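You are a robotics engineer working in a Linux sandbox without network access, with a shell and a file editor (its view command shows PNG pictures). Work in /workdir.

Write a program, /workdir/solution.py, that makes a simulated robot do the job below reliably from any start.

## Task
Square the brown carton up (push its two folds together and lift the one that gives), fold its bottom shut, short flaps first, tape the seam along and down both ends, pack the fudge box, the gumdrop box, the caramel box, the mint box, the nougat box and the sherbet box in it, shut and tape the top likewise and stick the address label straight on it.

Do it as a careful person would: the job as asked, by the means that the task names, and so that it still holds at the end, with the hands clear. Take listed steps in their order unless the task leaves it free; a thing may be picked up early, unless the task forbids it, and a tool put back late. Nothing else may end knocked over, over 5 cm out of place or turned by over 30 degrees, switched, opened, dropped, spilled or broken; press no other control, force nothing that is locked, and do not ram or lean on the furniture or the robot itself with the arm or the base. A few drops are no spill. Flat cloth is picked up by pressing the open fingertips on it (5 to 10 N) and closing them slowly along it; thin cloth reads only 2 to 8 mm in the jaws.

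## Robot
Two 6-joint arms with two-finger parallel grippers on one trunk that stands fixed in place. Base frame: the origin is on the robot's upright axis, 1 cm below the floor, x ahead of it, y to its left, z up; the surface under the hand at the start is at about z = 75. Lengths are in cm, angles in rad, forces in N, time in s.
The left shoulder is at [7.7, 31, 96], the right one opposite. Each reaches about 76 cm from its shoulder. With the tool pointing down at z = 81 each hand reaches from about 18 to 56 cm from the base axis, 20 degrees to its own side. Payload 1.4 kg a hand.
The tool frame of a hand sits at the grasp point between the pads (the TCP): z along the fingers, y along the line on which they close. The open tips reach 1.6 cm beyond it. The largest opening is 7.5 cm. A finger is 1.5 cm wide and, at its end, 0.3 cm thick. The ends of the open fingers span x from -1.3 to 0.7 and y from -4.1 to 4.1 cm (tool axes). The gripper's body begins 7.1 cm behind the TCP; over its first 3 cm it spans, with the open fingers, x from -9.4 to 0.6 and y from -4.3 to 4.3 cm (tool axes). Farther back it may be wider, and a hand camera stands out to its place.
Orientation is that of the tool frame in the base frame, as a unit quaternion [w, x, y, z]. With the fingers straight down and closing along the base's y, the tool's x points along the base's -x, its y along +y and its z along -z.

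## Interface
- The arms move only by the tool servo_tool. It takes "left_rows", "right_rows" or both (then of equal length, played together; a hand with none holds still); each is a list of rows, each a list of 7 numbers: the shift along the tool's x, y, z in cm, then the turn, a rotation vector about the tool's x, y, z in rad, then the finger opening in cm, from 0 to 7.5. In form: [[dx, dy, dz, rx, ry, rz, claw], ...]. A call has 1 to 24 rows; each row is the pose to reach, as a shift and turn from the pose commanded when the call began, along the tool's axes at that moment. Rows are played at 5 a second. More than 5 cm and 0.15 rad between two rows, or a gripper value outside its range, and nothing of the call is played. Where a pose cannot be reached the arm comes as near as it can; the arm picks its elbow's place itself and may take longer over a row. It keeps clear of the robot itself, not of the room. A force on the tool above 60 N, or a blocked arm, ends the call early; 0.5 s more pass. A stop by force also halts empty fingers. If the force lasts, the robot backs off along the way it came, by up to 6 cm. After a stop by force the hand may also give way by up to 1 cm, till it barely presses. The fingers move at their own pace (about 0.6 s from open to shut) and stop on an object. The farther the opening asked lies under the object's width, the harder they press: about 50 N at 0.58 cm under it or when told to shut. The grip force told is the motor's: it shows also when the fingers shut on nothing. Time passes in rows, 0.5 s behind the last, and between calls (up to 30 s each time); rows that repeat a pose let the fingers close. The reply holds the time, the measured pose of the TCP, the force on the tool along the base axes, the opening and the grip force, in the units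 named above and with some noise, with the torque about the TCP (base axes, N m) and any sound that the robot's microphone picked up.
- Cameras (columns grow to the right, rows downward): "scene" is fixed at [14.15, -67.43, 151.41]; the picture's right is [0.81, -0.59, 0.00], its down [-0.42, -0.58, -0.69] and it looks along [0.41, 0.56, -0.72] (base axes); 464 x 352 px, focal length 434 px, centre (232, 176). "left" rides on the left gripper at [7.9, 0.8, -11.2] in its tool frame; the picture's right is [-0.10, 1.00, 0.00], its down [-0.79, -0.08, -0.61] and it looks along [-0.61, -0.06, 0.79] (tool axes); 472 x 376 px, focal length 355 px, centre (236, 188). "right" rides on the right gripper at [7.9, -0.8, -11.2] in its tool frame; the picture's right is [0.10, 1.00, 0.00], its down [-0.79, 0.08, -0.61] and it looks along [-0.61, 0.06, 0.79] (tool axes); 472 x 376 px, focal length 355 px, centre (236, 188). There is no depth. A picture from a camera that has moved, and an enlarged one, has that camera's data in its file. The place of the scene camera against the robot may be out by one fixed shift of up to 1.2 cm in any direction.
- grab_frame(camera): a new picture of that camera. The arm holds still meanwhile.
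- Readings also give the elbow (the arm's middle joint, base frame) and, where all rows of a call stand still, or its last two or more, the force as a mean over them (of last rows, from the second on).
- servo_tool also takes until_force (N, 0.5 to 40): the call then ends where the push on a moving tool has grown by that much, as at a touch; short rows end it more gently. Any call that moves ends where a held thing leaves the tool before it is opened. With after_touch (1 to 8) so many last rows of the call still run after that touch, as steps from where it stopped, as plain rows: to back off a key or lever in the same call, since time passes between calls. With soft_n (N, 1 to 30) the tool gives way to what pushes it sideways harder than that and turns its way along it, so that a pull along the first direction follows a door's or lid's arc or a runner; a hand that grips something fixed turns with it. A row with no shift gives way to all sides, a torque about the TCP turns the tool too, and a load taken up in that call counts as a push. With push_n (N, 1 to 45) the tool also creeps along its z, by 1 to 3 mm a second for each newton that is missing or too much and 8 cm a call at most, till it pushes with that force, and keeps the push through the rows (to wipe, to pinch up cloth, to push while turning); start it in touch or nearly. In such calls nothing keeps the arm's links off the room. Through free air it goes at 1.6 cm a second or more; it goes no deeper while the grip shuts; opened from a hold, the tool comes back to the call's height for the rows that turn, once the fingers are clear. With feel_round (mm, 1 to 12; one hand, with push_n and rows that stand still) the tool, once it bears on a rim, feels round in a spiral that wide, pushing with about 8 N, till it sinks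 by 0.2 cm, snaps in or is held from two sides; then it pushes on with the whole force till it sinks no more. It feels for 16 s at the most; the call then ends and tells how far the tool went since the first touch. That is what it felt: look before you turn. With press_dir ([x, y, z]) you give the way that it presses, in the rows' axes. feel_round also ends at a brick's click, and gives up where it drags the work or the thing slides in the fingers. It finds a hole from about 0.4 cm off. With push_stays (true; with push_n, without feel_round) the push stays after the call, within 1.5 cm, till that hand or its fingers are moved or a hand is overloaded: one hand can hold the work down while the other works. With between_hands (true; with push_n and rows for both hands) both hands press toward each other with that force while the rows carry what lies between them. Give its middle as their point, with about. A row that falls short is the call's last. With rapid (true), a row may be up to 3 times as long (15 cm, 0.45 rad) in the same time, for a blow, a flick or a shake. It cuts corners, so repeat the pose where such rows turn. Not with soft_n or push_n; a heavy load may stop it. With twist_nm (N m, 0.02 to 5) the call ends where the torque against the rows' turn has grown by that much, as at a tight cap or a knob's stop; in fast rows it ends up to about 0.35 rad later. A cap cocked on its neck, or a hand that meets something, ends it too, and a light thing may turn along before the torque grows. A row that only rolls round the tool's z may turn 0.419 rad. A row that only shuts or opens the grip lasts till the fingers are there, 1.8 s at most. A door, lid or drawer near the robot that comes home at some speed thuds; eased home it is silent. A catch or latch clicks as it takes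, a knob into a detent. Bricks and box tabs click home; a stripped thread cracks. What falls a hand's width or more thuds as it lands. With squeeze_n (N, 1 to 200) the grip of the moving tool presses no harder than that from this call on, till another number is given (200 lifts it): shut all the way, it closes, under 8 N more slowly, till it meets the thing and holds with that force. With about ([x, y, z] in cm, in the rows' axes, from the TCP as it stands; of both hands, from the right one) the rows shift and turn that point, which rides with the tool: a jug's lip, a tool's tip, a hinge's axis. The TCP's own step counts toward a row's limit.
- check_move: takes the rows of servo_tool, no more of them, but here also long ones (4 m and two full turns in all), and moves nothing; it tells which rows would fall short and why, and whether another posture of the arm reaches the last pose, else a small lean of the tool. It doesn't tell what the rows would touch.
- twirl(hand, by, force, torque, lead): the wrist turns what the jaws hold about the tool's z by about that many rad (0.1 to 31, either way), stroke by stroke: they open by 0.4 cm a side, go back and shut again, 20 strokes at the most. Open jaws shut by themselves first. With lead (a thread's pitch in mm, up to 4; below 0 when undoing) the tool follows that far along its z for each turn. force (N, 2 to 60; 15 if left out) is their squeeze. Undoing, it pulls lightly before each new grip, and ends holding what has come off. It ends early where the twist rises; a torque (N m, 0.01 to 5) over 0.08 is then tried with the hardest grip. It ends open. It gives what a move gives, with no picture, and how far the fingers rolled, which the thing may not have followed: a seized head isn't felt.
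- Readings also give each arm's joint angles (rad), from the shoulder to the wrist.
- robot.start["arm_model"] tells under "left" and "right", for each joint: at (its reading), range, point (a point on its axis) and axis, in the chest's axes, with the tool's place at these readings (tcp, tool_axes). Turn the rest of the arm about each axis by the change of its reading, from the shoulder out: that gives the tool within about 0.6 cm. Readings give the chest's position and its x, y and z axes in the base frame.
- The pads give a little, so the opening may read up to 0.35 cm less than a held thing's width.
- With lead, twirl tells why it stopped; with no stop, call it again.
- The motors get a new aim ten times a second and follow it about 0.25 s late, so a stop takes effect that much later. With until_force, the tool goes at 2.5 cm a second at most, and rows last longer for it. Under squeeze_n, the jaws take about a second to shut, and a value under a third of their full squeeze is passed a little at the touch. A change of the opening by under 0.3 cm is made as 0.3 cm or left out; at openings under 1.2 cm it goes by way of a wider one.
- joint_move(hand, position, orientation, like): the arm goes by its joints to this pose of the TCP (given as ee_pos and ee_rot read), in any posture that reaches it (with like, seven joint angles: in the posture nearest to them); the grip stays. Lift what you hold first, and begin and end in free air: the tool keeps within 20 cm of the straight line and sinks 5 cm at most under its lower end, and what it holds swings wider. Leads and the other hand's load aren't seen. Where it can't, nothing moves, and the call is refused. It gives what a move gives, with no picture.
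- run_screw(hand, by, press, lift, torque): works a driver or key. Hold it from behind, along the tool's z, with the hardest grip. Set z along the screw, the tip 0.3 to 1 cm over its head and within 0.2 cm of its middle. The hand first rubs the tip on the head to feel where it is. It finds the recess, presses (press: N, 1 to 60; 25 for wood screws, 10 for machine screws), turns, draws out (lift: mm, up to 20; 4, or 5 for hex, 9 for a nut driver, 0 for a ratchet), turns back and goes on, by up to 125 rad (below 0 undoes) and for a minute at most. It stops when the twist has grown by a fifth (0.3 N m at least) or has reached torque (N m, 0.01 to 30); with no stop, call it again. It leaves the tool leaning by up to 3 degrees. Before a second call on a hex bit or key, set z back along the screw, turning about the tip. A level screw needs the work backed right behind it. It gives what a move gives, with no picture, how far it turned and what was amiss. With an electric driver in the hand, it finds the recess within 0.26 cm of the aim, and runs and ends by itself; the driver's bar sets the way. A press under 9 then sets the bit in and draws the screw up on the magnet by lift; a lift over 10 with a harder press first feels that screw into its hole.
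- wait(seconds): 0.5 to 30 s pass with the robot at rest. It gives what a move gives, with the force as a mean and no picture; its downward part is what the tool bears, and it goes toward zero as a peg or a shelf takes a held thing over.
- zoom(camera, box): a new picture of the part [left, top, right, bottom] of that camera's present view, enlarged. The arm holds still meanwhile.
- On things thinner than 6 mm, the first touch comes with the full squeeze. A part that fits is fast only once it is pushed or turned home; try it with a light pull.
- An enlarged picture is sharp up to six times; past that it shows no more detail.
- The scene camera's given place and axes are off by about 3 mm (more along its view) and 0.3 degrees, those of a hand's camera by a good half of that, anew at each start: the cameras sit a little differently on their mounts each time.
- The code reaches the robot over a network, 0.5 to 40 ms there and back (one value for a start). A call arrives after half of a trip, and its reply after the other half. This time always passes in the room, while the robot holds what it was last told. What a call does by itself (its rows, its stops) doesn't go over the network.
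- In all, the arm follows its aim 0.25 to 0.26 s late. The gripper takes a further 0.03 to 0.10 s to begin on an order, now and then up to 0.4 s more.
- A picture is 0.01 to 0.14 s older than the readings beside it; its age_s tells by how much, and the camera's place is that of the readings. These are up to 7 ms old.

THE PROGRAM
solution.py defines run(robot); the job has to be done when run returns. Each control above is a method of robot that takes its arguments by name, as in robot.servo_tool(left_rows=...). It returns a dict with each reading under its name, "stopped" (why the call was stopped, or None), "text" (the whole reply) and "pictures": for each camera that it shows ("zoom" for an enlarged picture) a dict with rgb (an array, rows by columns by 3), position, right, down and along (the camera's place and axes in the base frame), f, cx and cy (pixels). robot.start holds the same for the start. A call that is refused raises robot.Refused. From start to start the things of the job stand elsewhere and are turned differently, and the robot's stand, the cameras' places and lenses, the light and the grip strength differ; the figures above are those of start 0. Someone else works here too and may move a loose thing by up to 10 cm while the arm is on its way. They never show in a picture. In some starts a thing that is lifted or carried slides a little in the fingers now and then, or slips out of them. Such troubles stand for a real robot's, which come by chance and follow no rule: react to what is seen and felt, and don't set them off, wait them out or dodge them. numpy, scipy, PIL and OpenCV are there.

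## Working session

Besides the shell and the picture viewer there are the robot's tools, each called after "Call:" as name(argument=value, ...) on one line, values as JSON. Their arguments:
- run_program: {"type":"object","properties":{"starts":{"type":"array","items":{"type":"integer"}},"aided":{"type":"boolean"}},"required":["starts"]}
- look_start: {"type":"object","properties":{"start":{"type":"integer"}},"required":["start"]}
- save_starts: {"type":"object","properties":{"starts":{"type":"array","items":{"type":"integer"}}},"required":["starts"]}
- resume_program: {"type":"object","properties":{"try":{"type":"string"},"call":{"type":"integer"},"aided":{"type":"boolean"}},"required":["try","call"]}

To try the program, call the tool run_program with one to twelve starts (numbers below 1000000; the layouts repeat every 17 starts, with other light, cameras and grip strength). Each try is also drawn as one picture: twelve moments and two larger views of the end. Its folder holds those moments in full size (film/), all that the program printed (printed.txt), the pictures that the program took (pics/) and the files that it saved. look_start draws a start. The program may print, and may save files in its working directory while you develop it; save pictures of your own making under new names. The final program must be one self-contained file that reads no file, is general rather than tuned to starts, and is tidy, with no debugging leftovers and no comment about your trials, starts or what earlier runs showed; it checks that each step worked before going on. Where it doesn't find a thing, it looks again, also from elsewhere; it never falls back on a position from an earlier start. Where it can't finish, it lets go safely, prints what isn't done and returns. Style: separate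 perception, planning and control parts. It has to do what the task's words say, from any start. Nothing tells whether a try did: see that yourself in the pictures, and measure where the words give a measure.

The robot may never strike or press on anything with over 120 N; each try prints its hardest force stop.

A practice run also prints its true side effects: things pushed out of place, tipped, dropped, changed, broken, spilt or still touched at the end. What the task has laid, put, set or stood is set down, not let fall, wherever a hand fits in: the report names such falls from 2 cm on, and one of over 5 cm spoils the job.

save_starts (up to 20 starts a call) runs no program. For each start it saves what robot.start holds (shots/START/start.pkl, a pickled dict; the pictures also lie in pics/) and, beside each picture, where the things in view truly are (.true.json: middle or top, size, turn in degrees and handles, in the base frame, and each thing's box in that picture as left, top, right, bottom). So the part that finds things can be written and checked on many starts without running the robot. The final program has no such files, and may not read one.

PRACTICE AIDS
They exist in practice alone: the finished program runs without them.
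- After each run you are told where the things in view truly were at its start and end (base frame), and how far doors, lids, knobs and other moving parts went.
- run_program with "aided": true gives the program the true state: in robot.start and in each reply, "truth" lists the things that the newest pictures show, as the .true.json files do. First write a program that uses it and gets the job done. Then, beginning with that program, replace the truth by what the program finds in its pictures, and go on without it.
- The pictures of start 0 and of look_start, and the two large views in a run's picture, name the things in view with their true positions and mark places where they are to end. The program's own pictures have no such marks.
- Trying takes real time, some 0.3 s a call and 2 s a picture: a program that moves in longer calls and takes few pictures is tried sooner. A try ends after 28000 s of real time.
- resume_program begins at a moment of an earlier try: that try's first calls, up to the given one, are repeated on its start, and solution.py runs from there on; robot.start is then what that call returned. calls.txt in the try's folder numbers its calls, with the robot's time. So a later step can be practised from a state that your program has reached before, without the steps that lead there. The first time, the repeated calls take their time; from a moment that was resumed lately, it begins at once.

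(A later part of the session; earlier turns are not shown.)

Call:
run_program(starts=[170,171,172,173,174,175,176,177,178,179,180,181], aided=true)

```text
start 170: the program ran to its end; ended at 2391 s after 1345 calls; force stops 0; side effects: none; picture: runs/117_start170/film.png
truly, at the start (base frame, cm): fudge box middle [38.7, 12.8, 76.7], turned -3.0 degrees; brown carton inside top [42.6, -12.9, 83.8], turned -98.0 degrees; gumdrop box middle [43.8, 29.8, 76.4], turned -14.0 degrees; caramel box middle [67.9, 15.6, 76.6], turned -75.0 degrees; mint box middle [53.1, 19.8, 76.1], turned 42.0 degrees; nougat box middle [74.0, -3.4, 76.4], turned -162.0 degrees; sherbet box middle [66.1, 30.1, 76.5], turned 49.0 degrees; address label middle [63.0, -40.9, 82.5], turned -94.0 degrees; brown carton front bottom flap middle [37.8, -12.2, 75.1], turned to 0.0 degrees (shut 90.0, open 0.0); brown carton left bottom flap middle [38.6, -8.8, 75.8], turned to 0.0 degrees (shut 90.0, open 0.0); brown carton back bottom flap middle [35.5, -29.1, 76.1], turned to 0.0 degrees (shut 90.0, open 0.0); brown carton right bottom flap middle [35.4, -32.6, 75.4], turned to -0.0 degrees (shut 90.0, open 0.0); brown carton left wall middle [47.5, -10.0, 75.8], turned to 2.0 degrees (shut 90.0, open 0.0); brown carton back wall middle [44.8, -30.3, 76.1], turned to 178.0 degrees (shut 90.0, open 0.0); brown carton right wall middle [44.3, -33.8, 75.4], turned to 2.0 degrees (shut 90.0, open 0.0); brown carton left top flap middle [56.4, -11.2, 75.8], turned to 0.0 degrees (shut 90.0, open 0.0)
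truly, at the end (base frame, cm): brown carton middle [52.9, -1.9, 80.2], turned -40.0 degrees; address label middle [45.1, -11.3, 85.5], turned 51.0 degrees
truly, parts that move: brown carton front bottom flap turns from 90 (shut) to 0 (open) degrees: 0 at the start, -3.6 to 90.5 on the way, 90 at the end; brown carton left bottom flap turns from 90 (shut) to 0 (open) degrees: 0 at the start, -1 to 160.5 on the way, 89.7 at the end; brown carton back bottom flap turns from 90 (shut) to 0 (open) degrees: 0 at the start, -21.1 to 90.4 on the way, 90 at the end; brown carton right bottom flap turns from 90 (shut) to 0 (open) degrees: -0 at the start, -0.1 to 155.5 on the way, 89.7 at the end; brown carton left wall turns from 90 (shut) to 0 (open) degrees: 2 at the start, 2 to 110.7 on the way, 88.6 at the end; brown carton back wall turns from 90 (shut) to 0 (open) degrees: 178 at the start, 45 to 178 on the way, 91.4 at the end; brown carton right wall turns from 90 (shut) to 0 (open) degrees: 2 at the start, 2 to 135 on the way, 88.6 at the end; brown carton left top flap turns from 90 (shut) to 0 (open) degrees: 0 at the start, -45.8 to 161.8 on the way, 96.8 at the end
295 Trying again: a move was cut short (stopped in row 18 (left hand): the held thing left the tool; the commanded pose is now the measured one)
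738 Trying again: a move was cut short (stopped in row 1 (left hand): the held thing left the tool; the commanded pose is now the measured one)
END  T(48.1,-8.2,-40) t0 c89 bt90 ft90 lt97 rt90 label [-0.1 -3.6  5.3] 1.0 [85.4, 85.5] gun (array([0.3, 0.3, 0. ]), 2.0)

start 171: the program ran to its end; ended at 1139 s after 789 calls; force stops 0; side effects: none; picture: runs/117_start171/film.png
truly, at the start (base frame, cm): brown carton middle [46.5, -4.1, 74.3], turned -95.0 degrees; fudge box middle [42.2, 34.6, 75.9], turned 44.0 degrees; brown carton inside top [42.1, -3.7, 83.0], turned -95.0 degrees; gumdrop box middle [64.3, 24.8, 75.6], turned 28.0 degrees; caramel box middle [53.7, 21.0, 75.8], turned -161.0 degrees; mint box middle [40.2, 19.8, 75.3], turned 95.0 degrees; nougat box middle [65.6, -2.1, 75.6], turned 171.0 degrees; sherbet box middle [74.4, 9.6, 75.7], turned -69.0 degrees; address label middle [61.4, -41.0, 81.7], turned -95.0 degrees; brown carton front bottom flap middle [37.2, -3.3, 74.3], turned to 0.0 degrees (shut 90.0, open 0.0); brown carton left bottom flap middle [37.8, 0.2, 75.0], turned to 0.0 degrees (shut 90.0, open 0.0); brown carton back bottom flap middle [35.7, -20.2, 75.3], turned to 0.0 degrees (shut 90.0, open 0.0); brown carton left wall middle [46.8, -0.6, 75.0], turned to 2.0 degrees (shut 90.0, open 0.0); brown carton back wall middle [45.0, -21.0, 75.3], turned to 178.0 degrees (shut 90.0, open 0.0); brown carton front top flap middle [55.8, -4.9, 74.3], turned to 0.0 degrees (shut 90.0, open 0.0); brown carton left top flap middle [55.8, -1.4, 75.0], turned to 0.0 degrees (shut 90.0, open 0.0)
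truly, at the end (base frame, cm): brown carton middle [35.0, -26.9, 87.8], turned -29.0 degrees; fudge box middle [42.2, 34.6, 75.9], turned 44.0 degrees; brown carton inside top [39.2, -19.3, 92.3], turned -29.0 degrees; gumdrop box middle [64.3, 24.8, 75.6], turned 28.0 degrees; caramel box middle [51.7, 21.8, 75.8], turned -174.0 degrees; mint box middle [47.4, 48.3, 75.3], turned 114.0 degrees; nougat box middle [38.5, 45.4, 75.6], turned -57.0 degrees; sherbet box middle [53.0, 40.7, 75.7], turned -77.0 degrees; address label middle [61.4, -41.0, 81.7], turned -95.0 degrees; brown carton front bottom flap middle [34.9, -27.0, 97.2], turned to -1.3 degrees (shut 90.0, open 0.0); brown carton back bottom flap middle [42.5, -14.6, 96.1], turned to 42.3 degrees (shut 90.0, open 0.0); brown carton right bottom flap middle [46.4, -23.1, 92.1], turned to 95.0 degrees (shut 90.0, open 0.0); brown carton left bottom flap middle [32.4, -15.8, 91.9], turned to 97.4 degrees (shut 90.0, open 0.0); brown carton right wall middle [50.1, -25.3, 87.8], turned to 87.7 degrees (shut 90.0, open 0.0); brown carton left wall middle [28.8, -13.6, 87.8], turned to 87.7 degrees (shut 90.0, open 0.0); brown carton back wall middle [43.9, -12.0, 87.8], turned to 92.3 degrees (shut 90.0, open 0.0)
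truly, parts that move: brown carton front bottom flap turns from 90 (shut) to 0 (open) degrees: 0 at the start, -2.9 to 0.3 on the way, -1.3 at the end; brown carton left bottom flap turns from 90 (shut) to 0 (open) degrees: 0 at the start, -0.3 to 161.9 on the way, 97.4 at the end; brown carton back bottom flap turns from 90 (shut) to 0 (open) degrees: 0 at the start, -21.3 to 76.7 on the way, 42.3 at the end; brown carton left wall turns from 90 (shut) to 0 (open) degrees: 2 at the start, 2 to 131.6 on the way, 87.7 at the end; brown carton back wall turns from 90 (shut) to 0 (open) degrees: 178 at the start, 45 to 178 on the way, 92.3 at the end; brown carton front top flap turns from 90 (shut) to 0 (open) degrees: 0 at the start, 0 to 0.9 on the way, 0.2 at the end; brown carton left top flap turns from 90 (shut) to 0 (open) degrees: 0 at the start, 0 to 0.3 on the way, 0.3 at the end; brown carton right bottom flap turns from 90 (shut) to 0 (open) degrees: -0 at the start, -0.3 to 158.3 on the way, 95 at the end
169 Trying again: the fingers do not catch the nougat box
244 Trying again: a move was cut short (stopped in row 3 (left hand): the held thing left the tool; the commanded pose is now the measured one)
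291 Trying again: a move was cut short (stopped in row 5 (left hand): the held thing left the tool; the commanded pose is now the measured one)
418 Trying again: a finger has come down on the sherbet box
702 Trying again: there is no way to pinch the flap
715 Trying again: there is no way to pinch the flap
726 Trying again: there is no way to pinch the flap
737 Trying again: there is no way to pinch the flap
748 Trying again: there is no way to pinch the flap
759 Trying again: there is no way to pinch the flap
770 Trying again: there is no way to pinch the flap
781 Trying again: there is no way to pinch the flap
FAILED fold the long bottom flaps 788 NoWay('there is no way to pinch the flap') best_of:1212 < plan_pinch:1519 < plan_crease:2989 < crease:2994 < crease_long_flap:3138

start 172: the program ran to its end; ended at 2218 s after 1260 calls; force stops 0; side effects: none; picture: runs/117_start172/film.png
truly, at the start (base frame, cm): brown carton middle [34.9, -5.5, 74.8], turned -104.0 degrees; fudge box middle [19.7, 23.2, 76.3], turned -119.0 degrees; brown carton inside top [30.6, -4.4, 83.5], turned -104.0 degrees; gumdrop box middle [36.8, 18.5, 76.0], turned 158.0 degrees; caramel box middle [48.8, 10.9, 76.2], turned -96.0 degrees; mint box middle [46.8, 25.0, 75.7], turned -162.0 degrees; nougat box middle [25.4, 38.9, 76.0], turned -77.0 degrees; sherbet box middle [44.4, 35.3, 76.1], turned 137.0 degrees; address label middle [54.3, -30.1, 82.1], turned -94.0 degrees; brown carton left wall middle [35.8, -2.1, 75.5], turned to 2.0 degrees (shut 90.0, open 0.0); brown carton front bottom flap middle [25.8, -3.2, 74.8], turned to 0.0 degrees (shut 90.0, open 0.0); brown carton left bottom flap middle [27.0, 0.1, 75.5], turned to 0.0 degrees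 (shut 90.0, open 0.0); brown carton back wall middle [30.8, -21.9, 75.8], turned to 178.0 degrees (shut 90.0, open 0.0); brown carton front top flap middle [44.0, -7.8, 74.8], turned to 0.0 degrees (shut 90.0, open 0.0); brown carton left top flap middle [44.5, -4.3, 75.5], turned to 0.0 degrees (shut 90.0, open 0.0); brown carton back bottom flap middle [21.7, -19.7, 75.8], turned to 0.0 degrees (shut 90.0, open 0.0)
truly, at the end (base frame, cm): brown carton middle [50.3, 2.2, 79.9], turned -40.0 degrees; address label middle [42.5, -7.8, 85.1], turned -129.0 degrees
truly, parts that move: brown carton left wall turns from 90 (shut) to 0 (open) degrees: 2 at the start, 2 to 110.4 on the way, 88.6 at the end; brown carton front bottom flap turns from 90 (shut) to 0 (open) degrees: 0 at the start, -21.2 to 90.4 on the way, 90 at the end; brown carton left bottom flap turns from 90 (shut) to 0 (open) degrees: 0 at the start, 0 to 161 on the way, 89.7 at the end; brown carton back wall turns from 90 (shut) to 0 (open) degrees: 178 at the start, 45 to 178 on the way, 91.4 at the end; brown carton front top flap turns from 90 (shut) to 0 (open) degrees: 0 at the start, -26.4 to 90.4 on the way, 89.9 at the end; brown carton left top flap turns from 90 (shut) to 0 (open) degrees: 0 at the start, -34.7 to 157.3 on the way, 94 at the end; brown carton back bottom flap turns from 90 (shut) to 0 (open) degrees: 0 at the start, -22.3 to 90.6 on the way, 90 at the end; brown carton back top flap turns from 90 (shut) to 0 (open) degrees: 0 at the start, -1.5 to 90.3 on the way, 90.2 at the end
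708 Trying again: the caramel box has been moved
END  T(45.3,-4.4,-39) t0 c89 bt90 ft90 lt94 label [ 0.2 -4.   5.2] 0.7 [85.1, 85.1] gun (array([0.8, 0.5, 0. ]), 1.0)

start 173: the program ran to its end; ended at 1766 s after 1111 calls; force stops 0; side effects: none; picture: runs/117_start173/film.png
truly, at the start (base frame, cm): brown carton middle [49.7, 18.0, 75.0], turned -86.0 degrees; fudge box middle [40.7, 34.8, 76.5], turned 86.0 degrees; brown carton inside top [45.2, 17.6, 83.7], turned -86.0 degrees; gumdrop box middle [27.9, 14.9, 76.2], turned -171.0 degrees; caramel box middle [46.1, 46.8, 76.4], turned -153.0 degrees; mint box middle [56.2, 37.7, 75.9], turned 46.0 degrees; nougat box middle [30.0, 36.3, 76.2], turned -84.0 degrees; sherbet box middle [57.1, 48.2, 76.3], turned -173.0 degrees; address label middle [69.7, -22.1, 82.3], turned -104.0 degrees; brown carton back bottom flap middle [41.6, 0.3, 76.0], turned to 0.0 degrees (shut 90.0, open 0.0); brown carton right bottom flap middle [42.2, -3.1, 75.3], turned to -0.0 degrees (shut 90.0, open 0.0); brown carton left bottom flap middle [40.4, 20.8, 75.7], turned to 0.0 degrees (shut 90.0, open 0.0); brown carton front bottom flap middle [40.3, 17.3, 75.0], turned to 0.0 degrees (shut 90.0, open 0.0); brown carton back wall middle [50.9, 1.0, 76.0], turned to 178.0 degrees (shut 90.0, open 0.0); brown carton left wall middle [49.4, 21.5, 75.7], turned to 2.0 degrees (shut 90.0, open 0.0); brown carton left top flap middle [58.4, 22.1, 75.7], turned to 0.0 degrees (shut 90.0, open 0.0)
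truly, at the end (base frame, cm): brown carton middle [51.7, -4.0, 80.0], turned -42.0 degrees; address label middle [69.7, -22.1, 82.3], turned -104.0 degrees; brown carton right top flap middle [51.9, -15.9, 84.7], turned to 90.0 degrees (shut 90.0, open 0.0); brown carton right wall middle [55.2, -18.7, 80.0], turned to 88.7 degrees (shut 90.0, open 0.0); label feeder middle [72.2, -22.7, 78.6], turned -104.0 degrees; red tape gun middle [41.6, -51.5, 77.7], turned 36.0 degrees; brown carton back top flap middle [43.3, -14.0, 85.1], turned to 90.2 degrees (shut 90.0, open 0.0); brown carton back wall middle [40.4, -17.2, 80.0], turned to 91.3 degrees (shut 90.0, open 0.0); brown carton front top flap middle [48.8, -7.2, 85.1], turned to 90.3 degrees (shut 90.0, open 0.0); brown carton left top flap middle [40.2, -5.3, 84.7], turned to 90.0 degrees (shut 90.0, open 0.0); brown carton left wall middle [36.9, -2.5, 80.0], turned to 88.7 degrees (shut 90.0, open 0.0)
truly, parts that move: brown carton back bottom flap turns from 90 (shut) to 0 (open) degrees: 0 at the start, -24.2 to 90.4 on the way, 90 at the end; brown carton right bottom flap turns from 90 (shut) to 0 (open) degrees: -0 at the start, -0.1 to 154.7 on the way, 89.7 at the end; brown carton left bottom flap turns from 90 (shut) to 0 (open) degrees: 0 at the start, -0.2 to 161.9 on the way, 89.7 at the end; brown carton front bottom flap turns from 90 (shut) to 0 (open) degrees: 0 at the start, -3.5 to 90.4 on the way, 90 at the end; brown carton back wall turns from 90 (shut) to 0 (open) degrees: 178 at the start, 45 to 178 on the way, 91.3 at the end; brown carton left wall turns from 90 (shut) to 0 (open) degrees: 2 at the start, 2 to 133.7 on the way, 88.7 at the end; brown carton left top flap turns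 from 90 (shut) to 0 (open) degrees: 0 at the start, -34.6 to 139.1 on the way, 90 at the end; brown carton back top flap turns from 90 (shut) to 0 (open) degrees: 0 at the start, -2.7 to 90.3 on the way, 90.2 at the end
1078 Trying again: there is no way to bring the label onto the carton
1092 Trying again: there is no way to bring the label onto the carton
1106 Trying again: there is no way to bring the label onto the carton
FAILED stick the label on 1110 NoWay('there is no way to bring the label onto the carton') plan_labelling:1888 < stick_label:3327 < <lambda>:2425 < until:2413 < until:2420

start 174: the program ran to its end; ended at 1141 s after 829 calls; force stops 0; side effects: none; picture: runs/117_start174/film.png
truly, at the start (base frame, cm): brown carton middle [40.3, -9.7, 74.9], turned -92.0 degrees; fudge box middle [31.1, 8.1, 76.5], turned 19.0 degrees; brown carton inside top [35.8, -9.5, 83.5], turned -92.0 degrees; gumdrop box middle [43.0, 9.1, 76.1], turned -100.0 degrees; caramel box middle [63.5, -10.9, 76.4], turned -90.0 degrees; mint box middle [44.9, 27.9, 75.8], turned -153.0 degrees; nougat box middle [60.0, 2.7, 76.1], turned 16.0 degrees; sherbet box middle [55.2, 23.7, 76.3], turned 161.0 degrees; address label middle [56.9, -45.9, 82.2], turned -92.0 degrees; brown carton front bottom flap middle [30.9, -9.3, 74.9], turned to 0.0 degrees (shut 90.0, open 0.0); brown carton left bottom flap middle [31.4, -5.8, 75.6], turned to 0.0 degrees (shut 90.0, open 0.0); brown carton back bottom flap middle [30.2, -26.3, 75.8], turned to 0.0 degrees (shut 90.0, open 0.0); brown carton left wall middle [40.4, -6.2, 75.6], turned to 2.0 degrees (shut 90.0, open 0.0); brown carton back wall middle [39.6, -26.7, 75.8], turned to 178.0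 degrees (shut 90.0, open 0.0); brown carton front top flap middle [49.6, -10.0, 74.9], turned to 0.0 degrees (shut 90.0, open 0.0); brown carton left top flap middle [49.4, -6.5, 75.6], turned to 0.0 degrees (shut 90.0, open 0.0)
truly, at the end (base frame, cm): brown carton middle [40.3, -9.7, 74.9], turned -92.0 degrees; fudge box middle [52.0, 41.3, 76.5], turned 103.0 degrees; gumdrop box middle [40.9, 32.2, 76.1], turned -87.0 degrees; caramel box middle [63.5, -10.9, 76.4], turned -90.0 degrees; nougat box middle [59.3, 19.7, 76.1], turned -92.0 degrees; sherbet box middle [53.0, 30.8, 76.3], turned 90.0 degrees; address label middle [56.9, -45.9, 82.2], turned -92.0 degrees; brown carton left bottom flap middle [31.4, -5.8, 75.5], turned to 0.3 degrees (shut 90.0, open 0.0); brown carton left wall middle [40.4, -6.2, 75.6], turned to 2.0 degrees (shut 90.0, open 0.0); brown carton front bottom flap middle [30.9, -9.3, 74.9], turned to -0.0 degrees (shut 90.0, open 0.0); brown carton left top flap middle [49.4, -6.5, 75.6], turned to 0.0 degrees (shut 90.0, open 0.0); brown carton front top flap middle [49.7, -10.0, 74.9], turned to 0.0 degrees (shut 90.0, open 0.0)
truly, parts that move: brown carton front bottom flap turns from 90 (shut) to 0 (open) degrees: 0 at the start, 0 to 0 on the way, -0 at the end; brown carton left bottom flap turns from 90 (shut) to 0 (open) degrees: 0 at the start, 0 to 0.3 on the way, 0.3 at the end; brown carton back bottom flap turns from 90 (shut) to 0 (open) degrees: 0 at the start, 0 to 0 on the way, 0 at the end; brown carton left wall turns from 90 (shut) to 0 (open) degrees: 2 at the start, 2 to 2 on the way, 2 at the end; brown carton back wall turns from 90 (shut) to 0 (open) degrees: 178 at the start, 178 to 178 on the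 way, 178 at the end; brown carton front top flap turns from 90 (shut) to 0 (open) degrees: 0 at the start, 0 to 0 on the way, 0 at the end; brown carton left top flap turns from 90 (shut) to 0 (open) degrees: 0 at the start, 0 to 0 on the way, 0 at the end; brown carton back top flap turns from 90 (shut) to 0 (open) degrees: 0 at the start, 0 to 0 on the way, 0 at the end
FAILED make room for the carton 828 Trouble('it did not work in several tries') until:2420 < gather_boxes:2602 < run:3546

start 175: the program ran to its end; ended at 2175 s after 1166 calls; force stops 0; side effects: none; picture: runs/117_start175/film.png
truly, at the start (base frame, cm): brown carton middle [40.7, -2.2, 73.2], turned -99.0 degrees; fudge box middle [30.1, 22.2, 74.8], turned -6.0 degrees; brown carton inside top [36.3, -1.5, 81.9], turned -99.0 degrees; gumdrop box middle [50.8, 30.2, 74.5], turned 107.0 degrees; caramel box middle [59.4, 40.2, 74.7], turned -50.0 degrees; mint box middle [41.8, 18.7, 74.2], turned 125.0 degrees; nougat box middle [55.7, 12.1, 74.5], turned -103.0 degrees; sherbet box middle [64.7, 26.7, 74.6], turned -10.0 degrees; address label middle [59.1, -38.4, 80.5], turned -84.0 degrees; brown carton back bottom flap middle [28.7, -17.5, 74.2], turned to 0.0 degrees (shut 90.0, open 0.0); brown carton front bottom flap middle [31.4, -0.7, 73.2], turned to 0.0 degrees (shut 90.0, open 0.0); brown carton left bottom flap middle [32.4, 2.7, 73.9], turned to 0.0 degrees (shut 90.0, open 0.0); brown carton back wall middle [37.9, -19.0, 74.2], turned to 178.0 degrees (shut 90.0, open 0.0); brown carton left wall middle [41.3, 1.3, 73.9], turned to 2.0 degrees (shut 90.0, open 0.0); brown carton back top flap middle [47.2, -20.5, 74.2], turned to 0.0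 degrees (shut 90.0, open 0.0); brown carton front top flap middle [49.9, -3.7, 73.2], turned to 0.0 degrees (shut 90.0, open 0.0)
truly, at the end (base frame, cm): brown carton middle [50.6, 0.9, 78.3], turned -30.0 degrees; address label middle [42.8, -10.8, 83.5], turned 55.0 degrees
truly, parts that move: brown carton back bottom flap turns from 90 (shut) to 0 (open) degrees: 0 at the start, -23.5 to 90.4 on the way, 90 at the end; brown carton front bottom flap turns from 90 (shut) to 0 (open) degrees: 0 at the start, -3.7 to 90.5 on the way, 90 at the end; brown carton left bottom flap turns from 90 (shut) to 0 (open) degrees: 0 at the start, -0.3 to 159.2 on the way, 89.7 at the end; brown carton back wall turns from 90 (shut) to 0 (open) degrees: 178 at the start, 45 to 178 on the way, 91.2 at the end; brown carton left wall turns from 90 (shut) to 0 (open) degrees: 2 at the start, 2 to 106.9 on the way, 88.8 at the end; brown carton back top flap turns from 90 (shut) to 0 (open) degrees: 0 at the start, -0.1 to 90.3 on the way, 90.3 at the end; brown carton front top flap turns from 90 (shut) to 0 (open) degrees: 0 at the start, -13.9 to 90.4 on the way, 89.8 at the end; brown carton left top flap turns from 90 (shut) to 0 (open) degrees: 0 at the start, -34 to 153.2 on the way, 91.8 at the end
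END  T(46.2,-7.0,-30) t0 c89 bt90 ft90 lt92 label [-1.1 -5.3  5.2] -5.1 [83.5, 83.6] gun (array([0.3, 0.1, 0. ]), 0.0)

start 176: the program ran to its end; ended at 2265 s after 1332 calls; force stops 0; side effects: none; picture: runs/117_start176/film.png
truly, at the start (base frame, cm): fudge box middle [27.3, 17.7, 75.6], turned -115.0 degrees; brown carton inside top [41.0, -2.8, 82.8], turned -111.0 degrees; gumdrop box middle [29.5, 27.8, 75.3], turned -112.0 degrees; caramel box middle [41.0, 22.1, 75.5], turned -98.0 degrees; mint box middle [63.0, 19.7, 75.0], turned -176.0 degrees; nougat box middle [50.8, 17.8, 75.3], turned -84.0 degrees; sherbet box middle [41.2, 35.2, 75.4], turned 2.0 degrees; address label middle [64.1, -36.0, 81.5], turned -113.0 degrees; brown carton back bottom flap middle [30.4, -16.9, 75.1], turned to 0.0 degrees (shut 90.0, open 0.0); brown carton front bottom flap middle [36.4, -1.0, 74.2], turned to 0.0 degrees (shut 90.0, open 0.0); brown carton right bottom flap middle [29.5, -20.4, 74.5], turned to -0.0 degrees (shut 90.0, open 0.0); brown carton back wall middle [39.2, -20.3, 75.1], turned to 178.0 degrees (shut 90.0, open 0.0); brown carton left bottom flap middle [38.0, 2.1, 74.8], turned to 0.0 degrees (shut 90.0, open 0.0); brown carton right wall middle [37.9, -23.6, 74.5], turned to 2.0 degrees (shut 90.0, open 0.0); brown carton left wall middle [46.4, -1.1, 74.8], turned to 2.0 degrees (shut 90.0, open 0.0); brown carton back top flap middle [47.9, -23.6, 75.1], turned to 0.0 degrees (shut 90.0, open 0.0)
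truly, at the end (base frame, cm): brown carton middle [49.0, 0.1, 79.2], turned -37.0 degrees; address label middle [46.4, -4.1, 84.5], turned -126.0 degrees
truly, parts that move: brown carton back bottom flap turns from 90 (shut) to 0 (open) degrees: 0 at the start, -23.1 to 90.6 on the way, 90 at the end; brown carton front bottom flap turns from 90 (shut) to 0 (open) degrees: 0 at the start, -3.3 to 90.5 on the way, 90 at the end; brown carton right bottom flap turns from 90 (shut) to 0 (open) degrees: -0 at the start, -0.1 to 159.8 on the way, 89.7 at the end; brown carton back wall turns from 90 (shut) to 0 (open) degrees: 178 at the start, 45 to 178 on the way, 91 at the end; brown carton left bottom flap turns from 90 (shut) to 0 (open) degrees: 0 at the start, 0 to 160.2 on the way, 92 at the end; brown carton right wall turns from 90 (shut) to 0 (open) degrees: 2 at the start, 2 to 135 on the way, 89 at the end; brown carton left wall turns from 90 (shut) to 0 (open) degrees: 2 at the start, 2 to 108.2 on the way, 89 at the end; brown carton back top flap turns from 90 (shut) to 0 (open) degrees: 0 at the start, 0 to 90.3 on the way, 89.8 at the end
119 Trying again: a move was cut short (stopped in row 5 (left hand): the held thing left the tool; the commanded pose is now the measured one)
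END  T(44.4,-6.8,-37) t0 c89 bt90 ft90 lt96 rt90 label [0.3 3.8 5.3] 1.0 [84.4, 84.5] gun (array([0.4, 0.3, 0. ]), 1.0)

start 177: the program ran to its end; ended at 2509 s after 1462 calls; force stops 0; side effects: none; picture: runs/117_start177/film.png
truly, at the start (base frame, cm): brown carton middle [28.9, -15.3, 74.8], turned -89.0 degrees; fudge box middle [22.8, 5.4, 76.4], turned -159.0 degrees; brown carton inside top [24.5, -15.4, 83.5], turned -89.0 degrees; gumdrop box middle [23.9, 26.9, 76.1], turned 160.0 degrees; caramel box middle [33.2, 12.0, 76.3], turned 81.0 degrees; mint box middle [51.0, -12.5, 75.8], turned 180.0 degrees; nougat box middle [58.4, 13.0, 76.1], turned 2.0 degrees; sherbet box middle [39.7, 26.7, 76.2], turned 22.0 degrees; address label middle [49.4, -45.4, 82.2], turned -94.0 degrees; brown carton front top flap middle [38.3, -15.2, 74.8], turned to 0.0 degrees (shut 90.0, open 0.0); brown carton left top flap middle [37.9, -11.7, 75.5], turned to 0.0 degrees (shut 90.0, open 0.0); brown carton left wall middle [28.9, -11.8, 75.5], turned to 2.0 degrees (shut 90.0, open 0.0); brown carton back top flap middle [38.6, -32.2, 75.8], turned to 0.0 degrees (shut 90.0, open 0.0); brown carton back wall middle [29.2, -32.3, 75.8], turned to 178.0 degrees (shut 90.0, open 0.0); brown carton right top flap middle [38.3, -35.7, 75.1], turned to -0.0 degrees (shut 90.0, open 0.0); brown carton left bottom flap middle [19.9, -12.0, 75.5], turned to 0.0 degrees (shut 90.0, open 0.0)
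truly, at the end (base frame, cm): brown carton middle [48.1, 0.7, 79.9], turned -39.0 degrees; address label middle [45.7, -2.8, 85.1], turned 51.0 degrees
truly, parts that move: brown carton front top flap turns from 90 (shut) to 0 (open) degrees: 0 at the start, -16.4 to 90.3 on the way, 90.2 at the end; brown carton left top flap turns from 90 (shut) to 0 (open) degrees: 0 at the start, -34.5 to 150.5 on the way, 90.1 at the end; brown carton left wall turns from 90 (shut) to 0 (open) degrees: 2 at the start, 2 to 135 on the way, 88.6 at the end; brown carton back top flap turns from 90 (shut) to 0 (open) degrees: 0 at the start, -0.3 to 90.3 on the way, 89.9 at the end; brown carton back wall turns from 90 (shut) to 0 (open) degrees: 178 at the start, 45 to 178 on the way, 91.4 at the end; brown carton right top flap turns from 90 (shut) to 0 (open) degrees: -0 at the start, -1.4 to 102.1 on the way, 89.9 at the end; brown carton left bottom flap turns from 90 (shut) to 0 (open) degrees: 0 at the start, 0 to 157.2 on the way, 89.7 at the end; brown carton right bottom flap turns from 90 (shut) to 0 (open) degrees: -0 at the start, -0.2 to 159.8 on the way, 89.7 at the end
186 Trying again: the sherbet box has been moved
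266 Trying again: a move was cut short (stopped in row 18 (left hand): the held thing left the tool; the commanded pose is now the measured one)
1091 Trying again: a move was cut short (stopped in row 5 (left hand): the held thing left the tool; the commanded pose is now the measured one)
END  T(43.2,-6.2,-38) t0 c89 bt90 ft90 lt90 rt90 label [0.1 4.4 5.2] -0.6 [85.1, 85.2] gun (array([ 0.7, -0.4,  0. ]), 0.0)

start 178: the program ran to its end; ended at 2507 s after 1470 calls; force stops 0; side effects: none; picture: runs/117_start178/film.png
truly, at the start (base frame, cm): fudge box middle [23.4, 3.3, 76.7], turned 134.0 degrees; brown carton inside top [33.3, -17.4, 83.7], turned -105.0 degrees; gumdrop box middle [29.7, 22.9, 76.4], turned -74.0 degrees; caramel box middle [46.5, 6.9, 76.6], turned 166.0 degrees; mint box middle [59.2, -0.8, 76.0], turned 99.0 degrees; nougat box middle [60.5, -10.2, 76.4], turned -6.0 degrees; sherbet box middle [32.9, 12.5, 76.5], turned 89.0 degrees; address label middle [58.2, -50.6, 82.4], turned -132.0 degrees; brown carton left wall middle [38.5, -15.1, 75.7], turned to 2.0 degrees (shut 90.0, open 0.0); brown carton front bottom flap middle [28.5, -16.1, 75.0], turned to 0.0 degrees (shut 90.0, open 0.0); brown carton left bottom flap middle [29.8, -12.8, 75.7], turned to 0.0 degrees (shut 90.0, open 0.0); brown carton back wall middle [33.1, -34.9, 76.0], turned to 178.0 degrees (shut 90.0, open 0.0); brown carton back bottom flap middle [24.1, -32.5, 76.0], turned to 0.0 degrees (shut 90.0, open 0.0); brown carton front top flap middle [46.6, -21.0, 75.0], turned to 0.0 degrees (shut 90.0, open 0.0); brown carton left top flap middle [47.2, -17.5, 75.7], turned to 0.0 degrees (shut 90.0, open 0.0); brown carton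 right wall middle [32.2, -38.3, 75.3], turned to 2.0 degrees (shut 90.0, open 0.0)
truly, at the end (base frame, cm): brown carton middle [50.2, 0.4, 80.1], turned -40.0 degrees; address label middle [42.4, -9.6, 85.3], turned -129.0 degrees
truly, parts that move: brown carton left wall turns from 90 (shut) to 0 (open) degrees: 2 at the start, 2 to 131.3 on the way, 88.5 at the end; brown carton front bottom flap turns from 90 (shut) to 0 (open) degrees: 0 at the start, -2.7 to 90.4 on the way, 90 at the end; brown carton left bottom flap turns from 90 (shut) to 0 (open) degrees: 0 at the start, -0.3 to 161.1 on the way, 89.7 at the end; brown carton back wall turns from 90 (shut) to 0 (open) degrees: 178 at the start, 45 to 178 on the way, 91.5 at the end; brown carton back bottom flap turns from 90 (shut) to 0 (open) degrees: 0 at the start, -24.4 to 90.5 on the way, 90 at the end; brown carton front top flap turns from 90 (shut) to 0 (open) degrees: 0 at the start, -21.3 to 90.3 on the way, 89.9 at the end; brown carton left top flap turns from 90 (shut) to 0 (open) degrees: 0 at the start, -34.2 to 152.1 on the way, 91.1 at the end; brown carton right wall turns from 90 (shut) to 0 (open) degrees: 2 at the start, 2 to 135 on the way, 88.5 at the end
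233 Trying again: the caramel box has been moved
406 Trying again: a move was cut short (stopped in row 5 (right hand): the held thing left the tool; the commanded pose is now the measured one)
908 Trying again: a move was cut short (stopped in row 5 (left hand): the held thing left the tool; the commanded pose is now the measured one)
END  T(45.2,-6.1,-40) t0 c88 bt90 ft90 lt91 rt90 label [ 0.2 -4.1  5.2] 1.0 [85.3, 85.4] gun (array([0.4, 0.3, 0. ]), 1.0)

start 179: the program ran to its end; ended at 2338 s after 1401 calls; force stops 0; side effects: none; picture: runs/117_start179/film.png
truly, at the start (base frame, cm): brown carton middle [47.4, -7.9, 73.6], turned -95.0 degrees; fudge box middle [37.1, 10.5, 75.2], turned 0.0 degrees; brown carton inside top [43.0, -7.5, 82.3], turned -95.0 degrees; gumdrop box middle [39.6, 21.1, 74.9], turned -3.0 degrees; caramel box middle [49.8, 20.9, 75.1], turned 105.0 degrees; mint box middle [71.9, 11.1, 74.6], turned -58.0 degrees; nougat box middle [51.1, 11.0, 74.9], turned 88.0 degrees; sherbet box middle [52.2, 33.8, 75.0], turned -160.0 degrees; address label middle [70.2, -36.0, 81.0], turned -91.0 degrees; brown carton front bottom flap middle [38.1, -7.1, 73.6], turned to 0.0 degrees (shut 90.0, open 0.0); brown carton back bottom flap middle [36.6, -24.0, 74.6], turned to 0.0 degrees (shut 90.0, open 0.0); brown carton left bottom flap middle [38.8, -3.6, 74.3], turned to 0.0 degrees (shut 90.0, open 0.0); brown carton right bottom flap middle [36.7, -27.5, 73.9], turned to -0.0 degrees (shut 90.0, open 0.0); brown carton back wall middle [46.0, -24.8, 74.6], turned to 178.0 degrees (shut 90.0, open 0.0); brown carton left wall middle [47.7, -4.4, 74.3], turned to 2.0 degrees (shut 90.0, open 0.0); brown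 carton right wall middle [45.7, -28.3, 73.9], turned to 2.0 degrees (shut 90.0, open 0.0)
truly, at the end (base frame, cm): brown carton middle [61.4, -8.8, 78.7], turned -35.0 degrees; address label middle [54.4, -19.1, 84.0], turned 57.0 degrees
truly, parts that move: brown carton front bottom flap turns from 90 (shut) to 0 (open) degrees: 0 at the start, -3.3 to 90.5 on the way, 90 at the end; brown carton back bottom flap turns from 90 (shut) to 0 (open) degrees: 0 at the start, -22.5 to 90.5 on the way, 90 at the end; brown carton left bottom flap turns from 90 (shut) to 0 (open) degrees: 0 at the start, -0.5 to 162 on the way, 89.7 at the end; brown carton right bottom flap turns from 90 (shut) to 0 (open) degrees: -0 at the start, -0.2 to 156 on the way, 89.7 at the end; brown carton back wall turns from 90 (shut) to 0 (open) degrees: 178 at the start, 45 to 178 on the way, 91.5 at the end; brown carton left wall turns from 90 (shut) to 0 (open) degrees: 2 at the start, 2 to 133.8 on the way, 88.5 at the end; brown carton right wall turns from 90 (shut) to 0 (open) degrees: 2 at the start, 2 to 135 on the way, 88.5 at the end; brown carton left top flap turns from 90 (shut) to 0 (open) degrees: 0 at the start, -33.7 to 145.9 on the way, 89.8 at the end
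194 Trying again: a move was cut short (stopped in row 1 (left hand): the held thing left the tool; the commanded pose is now the measured one)
246 Trying again: something lies where the caramel box is to go
987 Trying again: a move was cut short (stopped in row 1 (left hand): the held thing left the tool; the commanded pose is now the measured one)
END  T(56.6,-15.6,-35) t0 c88 bt90 ft90 lt90 rt90 label [-0.1 -3.8  5.3] 1.7 [83.9, 84.0] gun (array([ 0.1, -0.3,  0. ]), 2.0)

start 180: the program ran to its end; ended at 2487 s after 1419 calls; force stops 0; side effects: none; picture: runs/117_start180/film.png
truly, at the start (base frame, cm): fudge box middle [37.3, 8.0, 76.7], turned 7.0 degrees; brown carton inside top [45.6, -10.2, 83.8], turned -115.0 degrees; gumdrop box middle [36.5, 21.6, 76.4], turned 91.0 degrees; caramel box middle [63.6, 17.1, 76.6], turned -15.0 degrees; mint box middle [58.9, 7.8, 76.1], turned 107.0 degrees; nougat box middle [70.7, -17.5, 76.4], turned -102.0 degrees; sherbet box middle [52.7, 21.5, 76.5], turned -107.0 degrees; address label middle [70.2, -50.8, 82.5], turned -69.0 degrees; brown carton back bottom flap middle [33.9, -23.5, 76.1], turned to 0.0 degrees (shut 90.0, open 0.0); brown carton front bottom flap middle [41.2, -8.1, 75.1], turned to 0.0 degrees (shut 90.0, open 0.0); brown carton left bottom flap middle [43.0, -5.1, 75.8], turned to 0.0 degrees (shut 90.0, open 0.0); brown carton back wall middle [42.4, -27.5, 76.1], turned to 178.0 degrees (shut 90.0, open 0.0); brown carton left wall middle [51.1, -9.0, 75.8], turned to 2.0 degrees (shut 90.0, open 0.0); brown carton back top flap middle [50.9, -31.5, 76.1], turned to 0.0 degrees (shut 90.0, open 0.0); brown carton front top flap middle [58.1, -16.1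, 75.1], turned to 0.0 degrees (shut 90.0, open 0.0); brown carton left top flap middle [59.3, -12.8, 75.8], turned to 0.0 degrees (shut 90.0, open 0.0)
truly, at the end (base frame, cm): brown carton middle [52.2, -0.3, 80.2], turned -37.0 degrees; address label middle [44.7, -10.6, 85.4], turned 55.0 degrees
truly, parts that move: brown carton back bottom flap turns from 90 (shut) to 0 (open) degrees: 0 at the start, -20.6 to 90.7 on the way, 90 at the end; brown carton front bottom flap turns from 90 (shut) to 0 (open) degrees: 0 at the start, -7.1 to 90.5 on the way, 90 at the end; brown carton left bottom flap turns from 90 (shut) to 0 (open) degrees: 0 at the start, -1.1 to 161.4 on the way, 89.7 at the end; brown carton back wall turns from 90 (shut) to 0 (open) degrees: 178 at the start, 45 to 178 on the way, 91.3 at the end; brown carton left wall turns from 90 (shut) to 0 (open) degrees: 2 at the start, 2 to 108 on the way, 88.7 at the end; brown carton back top flap turns from 90 (shut) to 0 (open) degrees: 0 at the start, 0 to 90.3 on the way, 90.3 at the end; brown carton front top flap turns from 90 (shut) to 0 (open) degrees: 0 at the start, -15.1 to 90.4 on the way, 89.9 at the end; brown carton left top flap turns from 90 (shut) to 0 (open) degrees: 0 at the start, -34.5 to 159.3 on the way, 95.4 at the end
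170 Trying again: the mint box has been moved
280 Trying again: a move was cut short (stopped in row 5 (left hand): the held thing left the tool; the commanded pose is now the measured one)
321 Trying again: a move was cut short (stopped in row 1 (left hand): the held thing left the tool; the commanded pose is now the measured one)
604 Trying again: the tape gun does not hang as it should
889 Trying again: a move was cut short (stopped in row 1 (left hand): the held thing left the tool; the commanded pose is now the measured one)
1002 Trying again: a move was cut short (stopped in row 5 (left hand): the held thing left the tool; the commanded pose is now the measured one)
1042 Trying again: a move was cut short (stopped in row 1 (left hand): the held thing left the tool; the commanded pose is now the measured one)
END  T(46.7,-7.5,-37) t0 c89 bt90 ft90 lt95 rt90 label [-0.  -4.1  5.2] 1.7 [85.4, 85.5] gun (array([1.1, 0. , 0. ]), 0.0)

start 181: the program ran to its end; ended at 2374 s after 1378 calls; force stops 0; side effects: none; picture: runs/117_start181/film.png
truly, at the start (base frame, cm): brown carton middle [30.4, -11.6, 74.4], turned -94.0 degrees; fudge box middle [28.5, 24.2, 75.8], turned 90.0 degrees; brown carton inside top [25.9, -11.3, 83.1], turned -94.0 degrees; gumdrop box middle [47.1, 22.3, 75.6], turned -13.0 degrees; caramel box middle [51.7, -19.5, 75.7], turned 85.0 degrees; mint box middle [56.7, 6.0, 75.3], turned -159.0 degrees; nougat box middle [55.8, 17.9, 75.6], turned 116.0 degrees; sherbet box middle [56.7, -3.8, 75.6], turned -142.0 degrees; address label middle [45.9, -48.3, 81.7], turned -94.0 degrees; brown carton back wall middle [29.2, -28.6, 75.4], turned to 178.0 degrees (shut 90.0, open 0.0); brown carton back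 top flap middle [38.6, -29.2, 75.4], turned to 0.0 degrees (shut 90.0, open 0.0); brown carton front top flap middle [39.7, -12.3, 74.4], turned to 0.0 degrees (shut 90.0, open 0.0); brown carton right wall middle [29.0, -32.1, 74.7], turned to 2.0 degrees (shut 90.0, open 0.0); brown carton right top flap middle [38.0, -32.7, 74.7], turned to -0.0 degrees (shut 90.0, open 0.0); brown carton left wall middle [30.6, -8.1, 75.1], turned to 2.0 degrees (shut 90.0, open 0.0); brown carton left top flap middle [39.6, -8.7, 75.1], turned to 0.0 degrees (shut 90.0, open 0.0)
truly, at the end (base frame, cm): brown carton middle [51.3, -5.1, 79.5], turned -47.0 degrees; address label middle [48.4, -8.0, 84.7], turned 43.0 degrees; brown carton back top flap middle [42.1, -14.3, 84.5], turned to 89.8 degrees (shut 90.0, open 0.0); brown carton left top flap middle [39.8, -5.4, 83.7], turned to 95.4 degrees (shut 90.0, open 0.0); brown carton front top flap middle [48.2, -8.0, 84.5], turned to 90.2 degrees (shut 90.0, open 0.0); brown carton left wall middle [36.8, -2.3, 79.5], turned to 88.8 degrees (shut 90.0, open 0.0); brown carton right top flap middle [50.5, -16.9, 84.1], turned to 89.9 degrees (shut 90.0, open 0.0); brown carton back wall middle [39.0, -17.2, 79.5], turned to 91.2 degrees (shut 90.0, open 0.0); brown carton right wall middle [53.5, -20.0, 79.5], turned to 88.8 degrees (shut 90.0, open 0.0); brown carton back bottom flap middle [42.1, -14.3, 74.4], turned to 90.0 degrees (shut 90.0, open 0.0); leaflet middle [72.8, -13.0, 87.5], turned -94.0 degrees
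truly, parts that move: brown carton back wall turns from 90 (shut) to 0 (open) degrees: 178 at the start, 45 to 178 on the way, 91.2 at the end; brown carton back top flap turns from 90 (shut) to 0 (open) degrees: 0 at the start, -0.2 to 90.3 on the way, 89.8 at the end; brown carton front top flap turns from 90 (shut) to 0 (open) degrees: 0 at the start, -21.7 to 90.4 on the way, 90.2 at the end; brown carton right wall turns from 90 (shut) to 0 (open) degrees: 2 at the start, 2 to 135 on the way, 88.8 at the end; brown carton right top flap turns from 90 (shut) to 0 (open) degrees: -0 at the start, -1.1 to 94.4 on the way, 89.9 at the end; brown carton left wall turns from 90 (shut) to 0 (open) degrees: 2 at the start, 2 to 109.1 on the way, 88.8 at the end; brown carton left top flap turns from 90 (shut) to 0 (open) degrees: 0 at the start, -33.7 to 158.9 on the way, 95.4 at the end; brown carton right bottom flap turns from 90 (shut) to 0 (open) degrees: -0 at the start, -0.3 to 152 on the way, 89.7 at the end
199 Trying again: a move was cut short (stopped in row 2 (left hand): the held thing left the tool; the commanded pose is now the measured one)
871 Trying again: a move was cut short (stopped in row 5 (left hand): the held thing left the tool; the commanded pose is now the measured one)
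1219 Trying again: a move was cut short (stopped in row 9 (right hand): the held thing left the tool; the commanded pose is now the measured one)
FAILED stick the label on 1377 Trouble('the carton is not as it should be') look_at_carton:2255 < g:3445 < g:3457 < label:3355 < run:3546
```

```bash
cd /workdir; sed -n '/^#4/,$p' runs/117_start171/log.txt | grep -v "let_go\|draw_back\|sync" | cut -c1-150 | head -60; ./show crease_long_flap plan_crease crease plan_pinch fold_long_flaps bring_to plan_closing_spot
```

```text
#4 stand it botto @604 5s
   607 . take_flap:6 | r tip 12.1 -1.9 24.4 lag -0.1 0.0 0.1 F 3 3 1 g4.5/0
   609 . crease:6 | r tip 7.2 -1.4 22.3 lag -0.5 -0.8 -1.9 F 0 0 4 g0.3/59
   611 . crease:8 | r tip 8.0 -1.7 23.3 lag 0.3 0.2 -0.1 F -0 -1 0 g0.2/60
   613 . unpinch:3 | r tip 6.1 -1.4 26.3 lag -0.1 0.1 -0.1 F 1 2 -2 g4.5/0
  619 see(42.7,-14.1,-43) c85 R27 F-4 | T(42.6,-14.0,-43) t0 c85 bb-4 rb25
   623 . take_flap:6 | r tip -12.3 -0.6 23.4 lag 0.0 0.0 -0.0 F 0 3 2 g4.5/0
   625 . crease:6 | r tip -8.2 -0.9 21.6 lag 0.2 -0.3 -1.2 F -4 -2 1 g0.2/59
   627 . crease:8 | r tip -9.2 -0.9 22.4 lag 0.0 0.0 -0.0 F 1 -0 3 g0.2/58
   629 . unpinch:3 | r tip -6.1 -1.3 26.2 lag -0.1 0.2 -0.0 F -0 1 0 g4.5/0
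  635 see(43.1,-14.7,-43) c84 N-2 R27 F-3 L26 | T(43.0,-14.6,-44) t0 c85 bb-4 lb25 rb25
   638 . take_flap:6 | l tip -2.3 9.0 24.7 lag -0.0 -0.1 -0.1 F 0 1 1 g4.5/0
   642 . take_flap:6 | l tip -2.2 9.0 24.6 lag -0.2 -0.1 -0.1 F 1 -0 3 g0.3/59 | r tip 10.1 0.8 22.7 lag -0.0 0.1 0.1 F -1 -0 1 g4.5/0
   644 . pull_square:10 | l tip -4.9 8.9 24.6 lag -0.1 -0.1 -0.1 F 5 1 0 g0.2/59 | r tip 10.0 0.1 22.5 lag -0.1 0.1 0.2 F 1 3 1 g0.2/59
   646 . pull_square:12 | l tip -3.2 9.2 24.6 lag -0.0 -0.2 -0.0 F -3 1 -1 g0.3/60 | r tip 9.9 0.7 22.5 lag 0.1 0.1 0.2 F -1 -3 -3 g0.2/59
   648 . unpinch:3 | l tip -3.2 9.2 24.6 lag -0.0 -0.2 -0.0 F -2 -1 0 g0.3/59 | r tip 7.8 0.8 27.0 lag 0.0 -0.1 0.2 F 0 -2 -2 g4.5/0
   650 . unpinch:3 | l tip -3.2 9.1 28.7 lag -0.0 0.1 0.1 F -0 0 -3 g4.5/0
  657 see(44.5,-12.8,-45) c89 R27 F-4 L26 | T(44.3,-12.7,-46) t0 c89 bb-6 lb25 rb25
   661 . push_short_flaps:14 | l tip -9.3 0.0 12.5 lag -2.0 0.0 -0.7 F -3 0 -1 g0.0/42 | r tip 9.0 -0.2 12.5 lag 1.6 0.1 -0.0 F -2 2 1 g0.0/38
   663 . shut_short_flaps:7 | l tip -12.3 0.0 24.7 lag 0.3 -0.0 0.2 F 2 -1 -0 g0.0/42 | r tip 11.9 0.0 24.9 lag 0.2 -0.0 0.1 F -1 1 -1 g0.0/38
  670 see(44.4,-12.7,-46) c88 N-2 R96 F-4 L100 | T(44.3,-12.6,-46) t0 c88 bb-6 lb98 rb95
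#5 fold the short @670 5s
   673 . take_flap:6 | l tip -7.8 9.3 24.5 lag 0.1 -0.2 0.5 F 1 0 1 g4.5/0
   676 . crease:6 | l tip -7.8 2.6 19.8 lag -0.5 -0.0 -2.5 F -1 0 5 g0.3/59
   678 . crease:8 | l tip -7.7 3.2 22.0 lag 0.0 0.1 0.1 F -1 1 1 g0.2/59
   680 . unpinch:3 | l tip -7.7 0.1 24.4 lag 0.1 -0.2 -0.2 F 0 1 -1 g4.5/0
  686 see(43.4,-14.7,-44) c89 R96 F41 L100 | T(43.3,-14.6,-44) t0 c88 bb42 lb97 rb95
   690 . press_flap:8 | l tip -9.3 2.8 12.4 lag 0.1 0.1 0.1 F -1 -0 1 g0.0/46
   692 . press_flap:10 | l tip -5.9 1.0 26.5 lag 0.0 0.0 0.1 F -1 0 -1 g0.0/45
  698 see(39.7,-19.4,-30) c89 R96 F43 L100 | T(39.6,-19.5,-28) t0 c88 bb42 lb97 rb95
Trying again: there is no way to pinch the flap
  711 see(39.7,-19.7,-29) c88 N-2 R96 F42 L100 | T(39.6,-19.5,-28) t0 c88 bb42 lb97 rb95
Trying again: there is no way to pinch the flap
  722 see(39.6,-19.8,-28) c88 N-2 R96 F44 L100 | T(39.6,-19.5,-28) t0 c88 bb42 lb97 rb95
Trying again: there is no way to pinch the flap
  733 see(39.6,-19.8,-28) c88 N-2 R96 F44 L100 | T(39.6,-19.5,-28) t0 c88 bb42 lb97 rb95
Trying again: there is no way to pinch the flap
  744 see(39.6,-19.8,-28) c88 N-2 R96 F44 L100 | T(39.6,-19.5,-28) t0 c88 bb42 lb97 rb95
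Trying again: there is no way to pinch the flap
  755 see(39.6,-19.8,-29) c88 N-2 R96 F44 L100 | T(39.6,-19.5,-28) t0 c88 bb42 lb97 rb95
Trying again: there is no way to pinch the flap
  766 see(39.6,-19.8,-29) c88 R96 F45 L100 | T(39.6,-19.5,-28) t0 c88 bb42 lb97 rb95
Trying again: there is no way to pinch the flap
  777 see(39.6,-19.8,-29) c88 N-2 R96 F44 L100 | T(39.6,-19.5,-28) t0 c88 bb42 lb97 rb95
Trying again: there is no way to pinch the flap
  788 see(39.6,-19.8,-29) c88 R96 F44 L100 | T(39.6,-19.5,-28) t0 c88 bb42 lb97 rb95
FAILED fold the long bottom flaps 788 NoWay('there is no way to pinch the flap') best_of:1212 < plan_pinch:1519 < plan_crease:2989 < crease:2994 < cre
   789 end T(39.6,-19.5,-28) t0 c88 bb42 lb97 rb95
# j_job.py
    def crease_long_flap(self, name, spot):
        """As far as the hand can go; the pinch also draws the carton to the spot."""
        for angle in range(78, self.CREASE, -4):
            with contextlib.suppress(NoWay):
                return self.crease('left', name, self.place.carton.moved_to(spot.frame), angle)
        return self.crease('left', name, self.place.carton.moved_to(spot.frame))
# j_job.py
    def plan_crease(self, hand, name, carton, room, angle=CREASE):
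        """Take the flap where it is, bring the carton into the given state, bend the flap and ease it back.

        A hand that bends the far flap swings down close by the near one, so that gets a wide berth.
        """
        states, room = folding(carton, name, angle), room.plus(carton.blocks()[4:5] if name == 'F' else (), spare=1.3)
        return plan_pinch(self.hands.arm[hand], name, [(np.eye(4), self.place.carton), *states, states[-2]], room)
# j_job.py
    def crease(self, hand, name, carton=None, angle=CREASE):
        """The hand presses the carton down, the more so if it bends the flap outward and would tip it."""
        hands, carton = self.hands, carton or self.place.carton
        *tools, back, clear = self.take_flap(hand, self.plan_crease(hand, name, carton, self.room_for(hand, self.place.carton), angle))
        self.place.carton = replace(carton, **{name: sprung_back(angle)})
        forces = vec(0, np.array([0, 15, 22, 22, 22]) / carton.rim * (angle < 0), -8 if angle < 0 else -3) @ carton.hinge(name)[:3, :3].T
        hands.move(**{hand: [hands.pressing(hand, tool, force) for tool, force in zip(tools, forces)]}, step=1, turn=0.07)
        hands.wait(3)
        hands.move(**{hand: back}, step=1)
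        hands.unpinch(hand, clear)
# g_plans.py
def plan_pinch(arm, name, states, room, middling=0.004):
    """Poses of a pinch that holds a flap through states of the carton; the first and last are clear of it.

    A state is a pair: a motion of the whole carton, and the carton that it is applied to.
    """
    half = states[0][1].span(name) / 2 - 2.5
    along, slant, flip, depth = grid(np.linspace(-half, half, 9), np.arange(-80, 81, 8), [0, 180], [1.2, 2.2])
    pinches = [motion @ flap_pinch(carton, name, along, slant, flip, depth) for motion, carton in states]
    rooms = []
    for motion, carton in states:
        blocks = [Block(motion @ block.frame, block.half) for block in carton.blocks()]
        flap = blocks.pop(4 + FLAPS.index(name))
        rooms.append(room.plus(blocks, [flap]))
    comfort, ends = rate_paths(arm, np.stack(pinches, 1), rooms, 0, 0), []
    for end in (0, -1):
        (motion, carton), flap = states[end], rooms[end].grasped[-1]
        below = (pinches[end][:, :3, :3] @ FINGER_BALLS[:, :3].T).swapaxes(1, 2) @ -flap.frame[:3, 2] + FINGER_BALLS[:, 3]
        ends.append(motion @ flap_pinch(carton, name, along, slant, flip, -1.2 - below.max(1)))
        comfort = np.minimum(comfort, rate_paths(arm, np.stack([ends[-1], pinches[end]], 1), rooms[end], PINCH_GAP, 0) + 0.05)
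    best = best_of(comfort - middling * np.abs(along) - 0.001 * np.abs(slant) + 0.06 * depth, 'pinch the flap')
    return np.array([tools[best] for tools in (ends[0], *pinches, ends[1])])
# g_plans.py
def plan_closing_spot(arms, place, upright):
    """Where one end of the carton is folded shut and taped, within good reach of both hands."""
    spots, merit = rate_work_spots(arms, place, upright)
    return spots.moved_to(spots.frame[best_of(merit - 0.004 * np.hypot(spots.x - 42, spots.y + 7), 'tape the carton on the table')])
```

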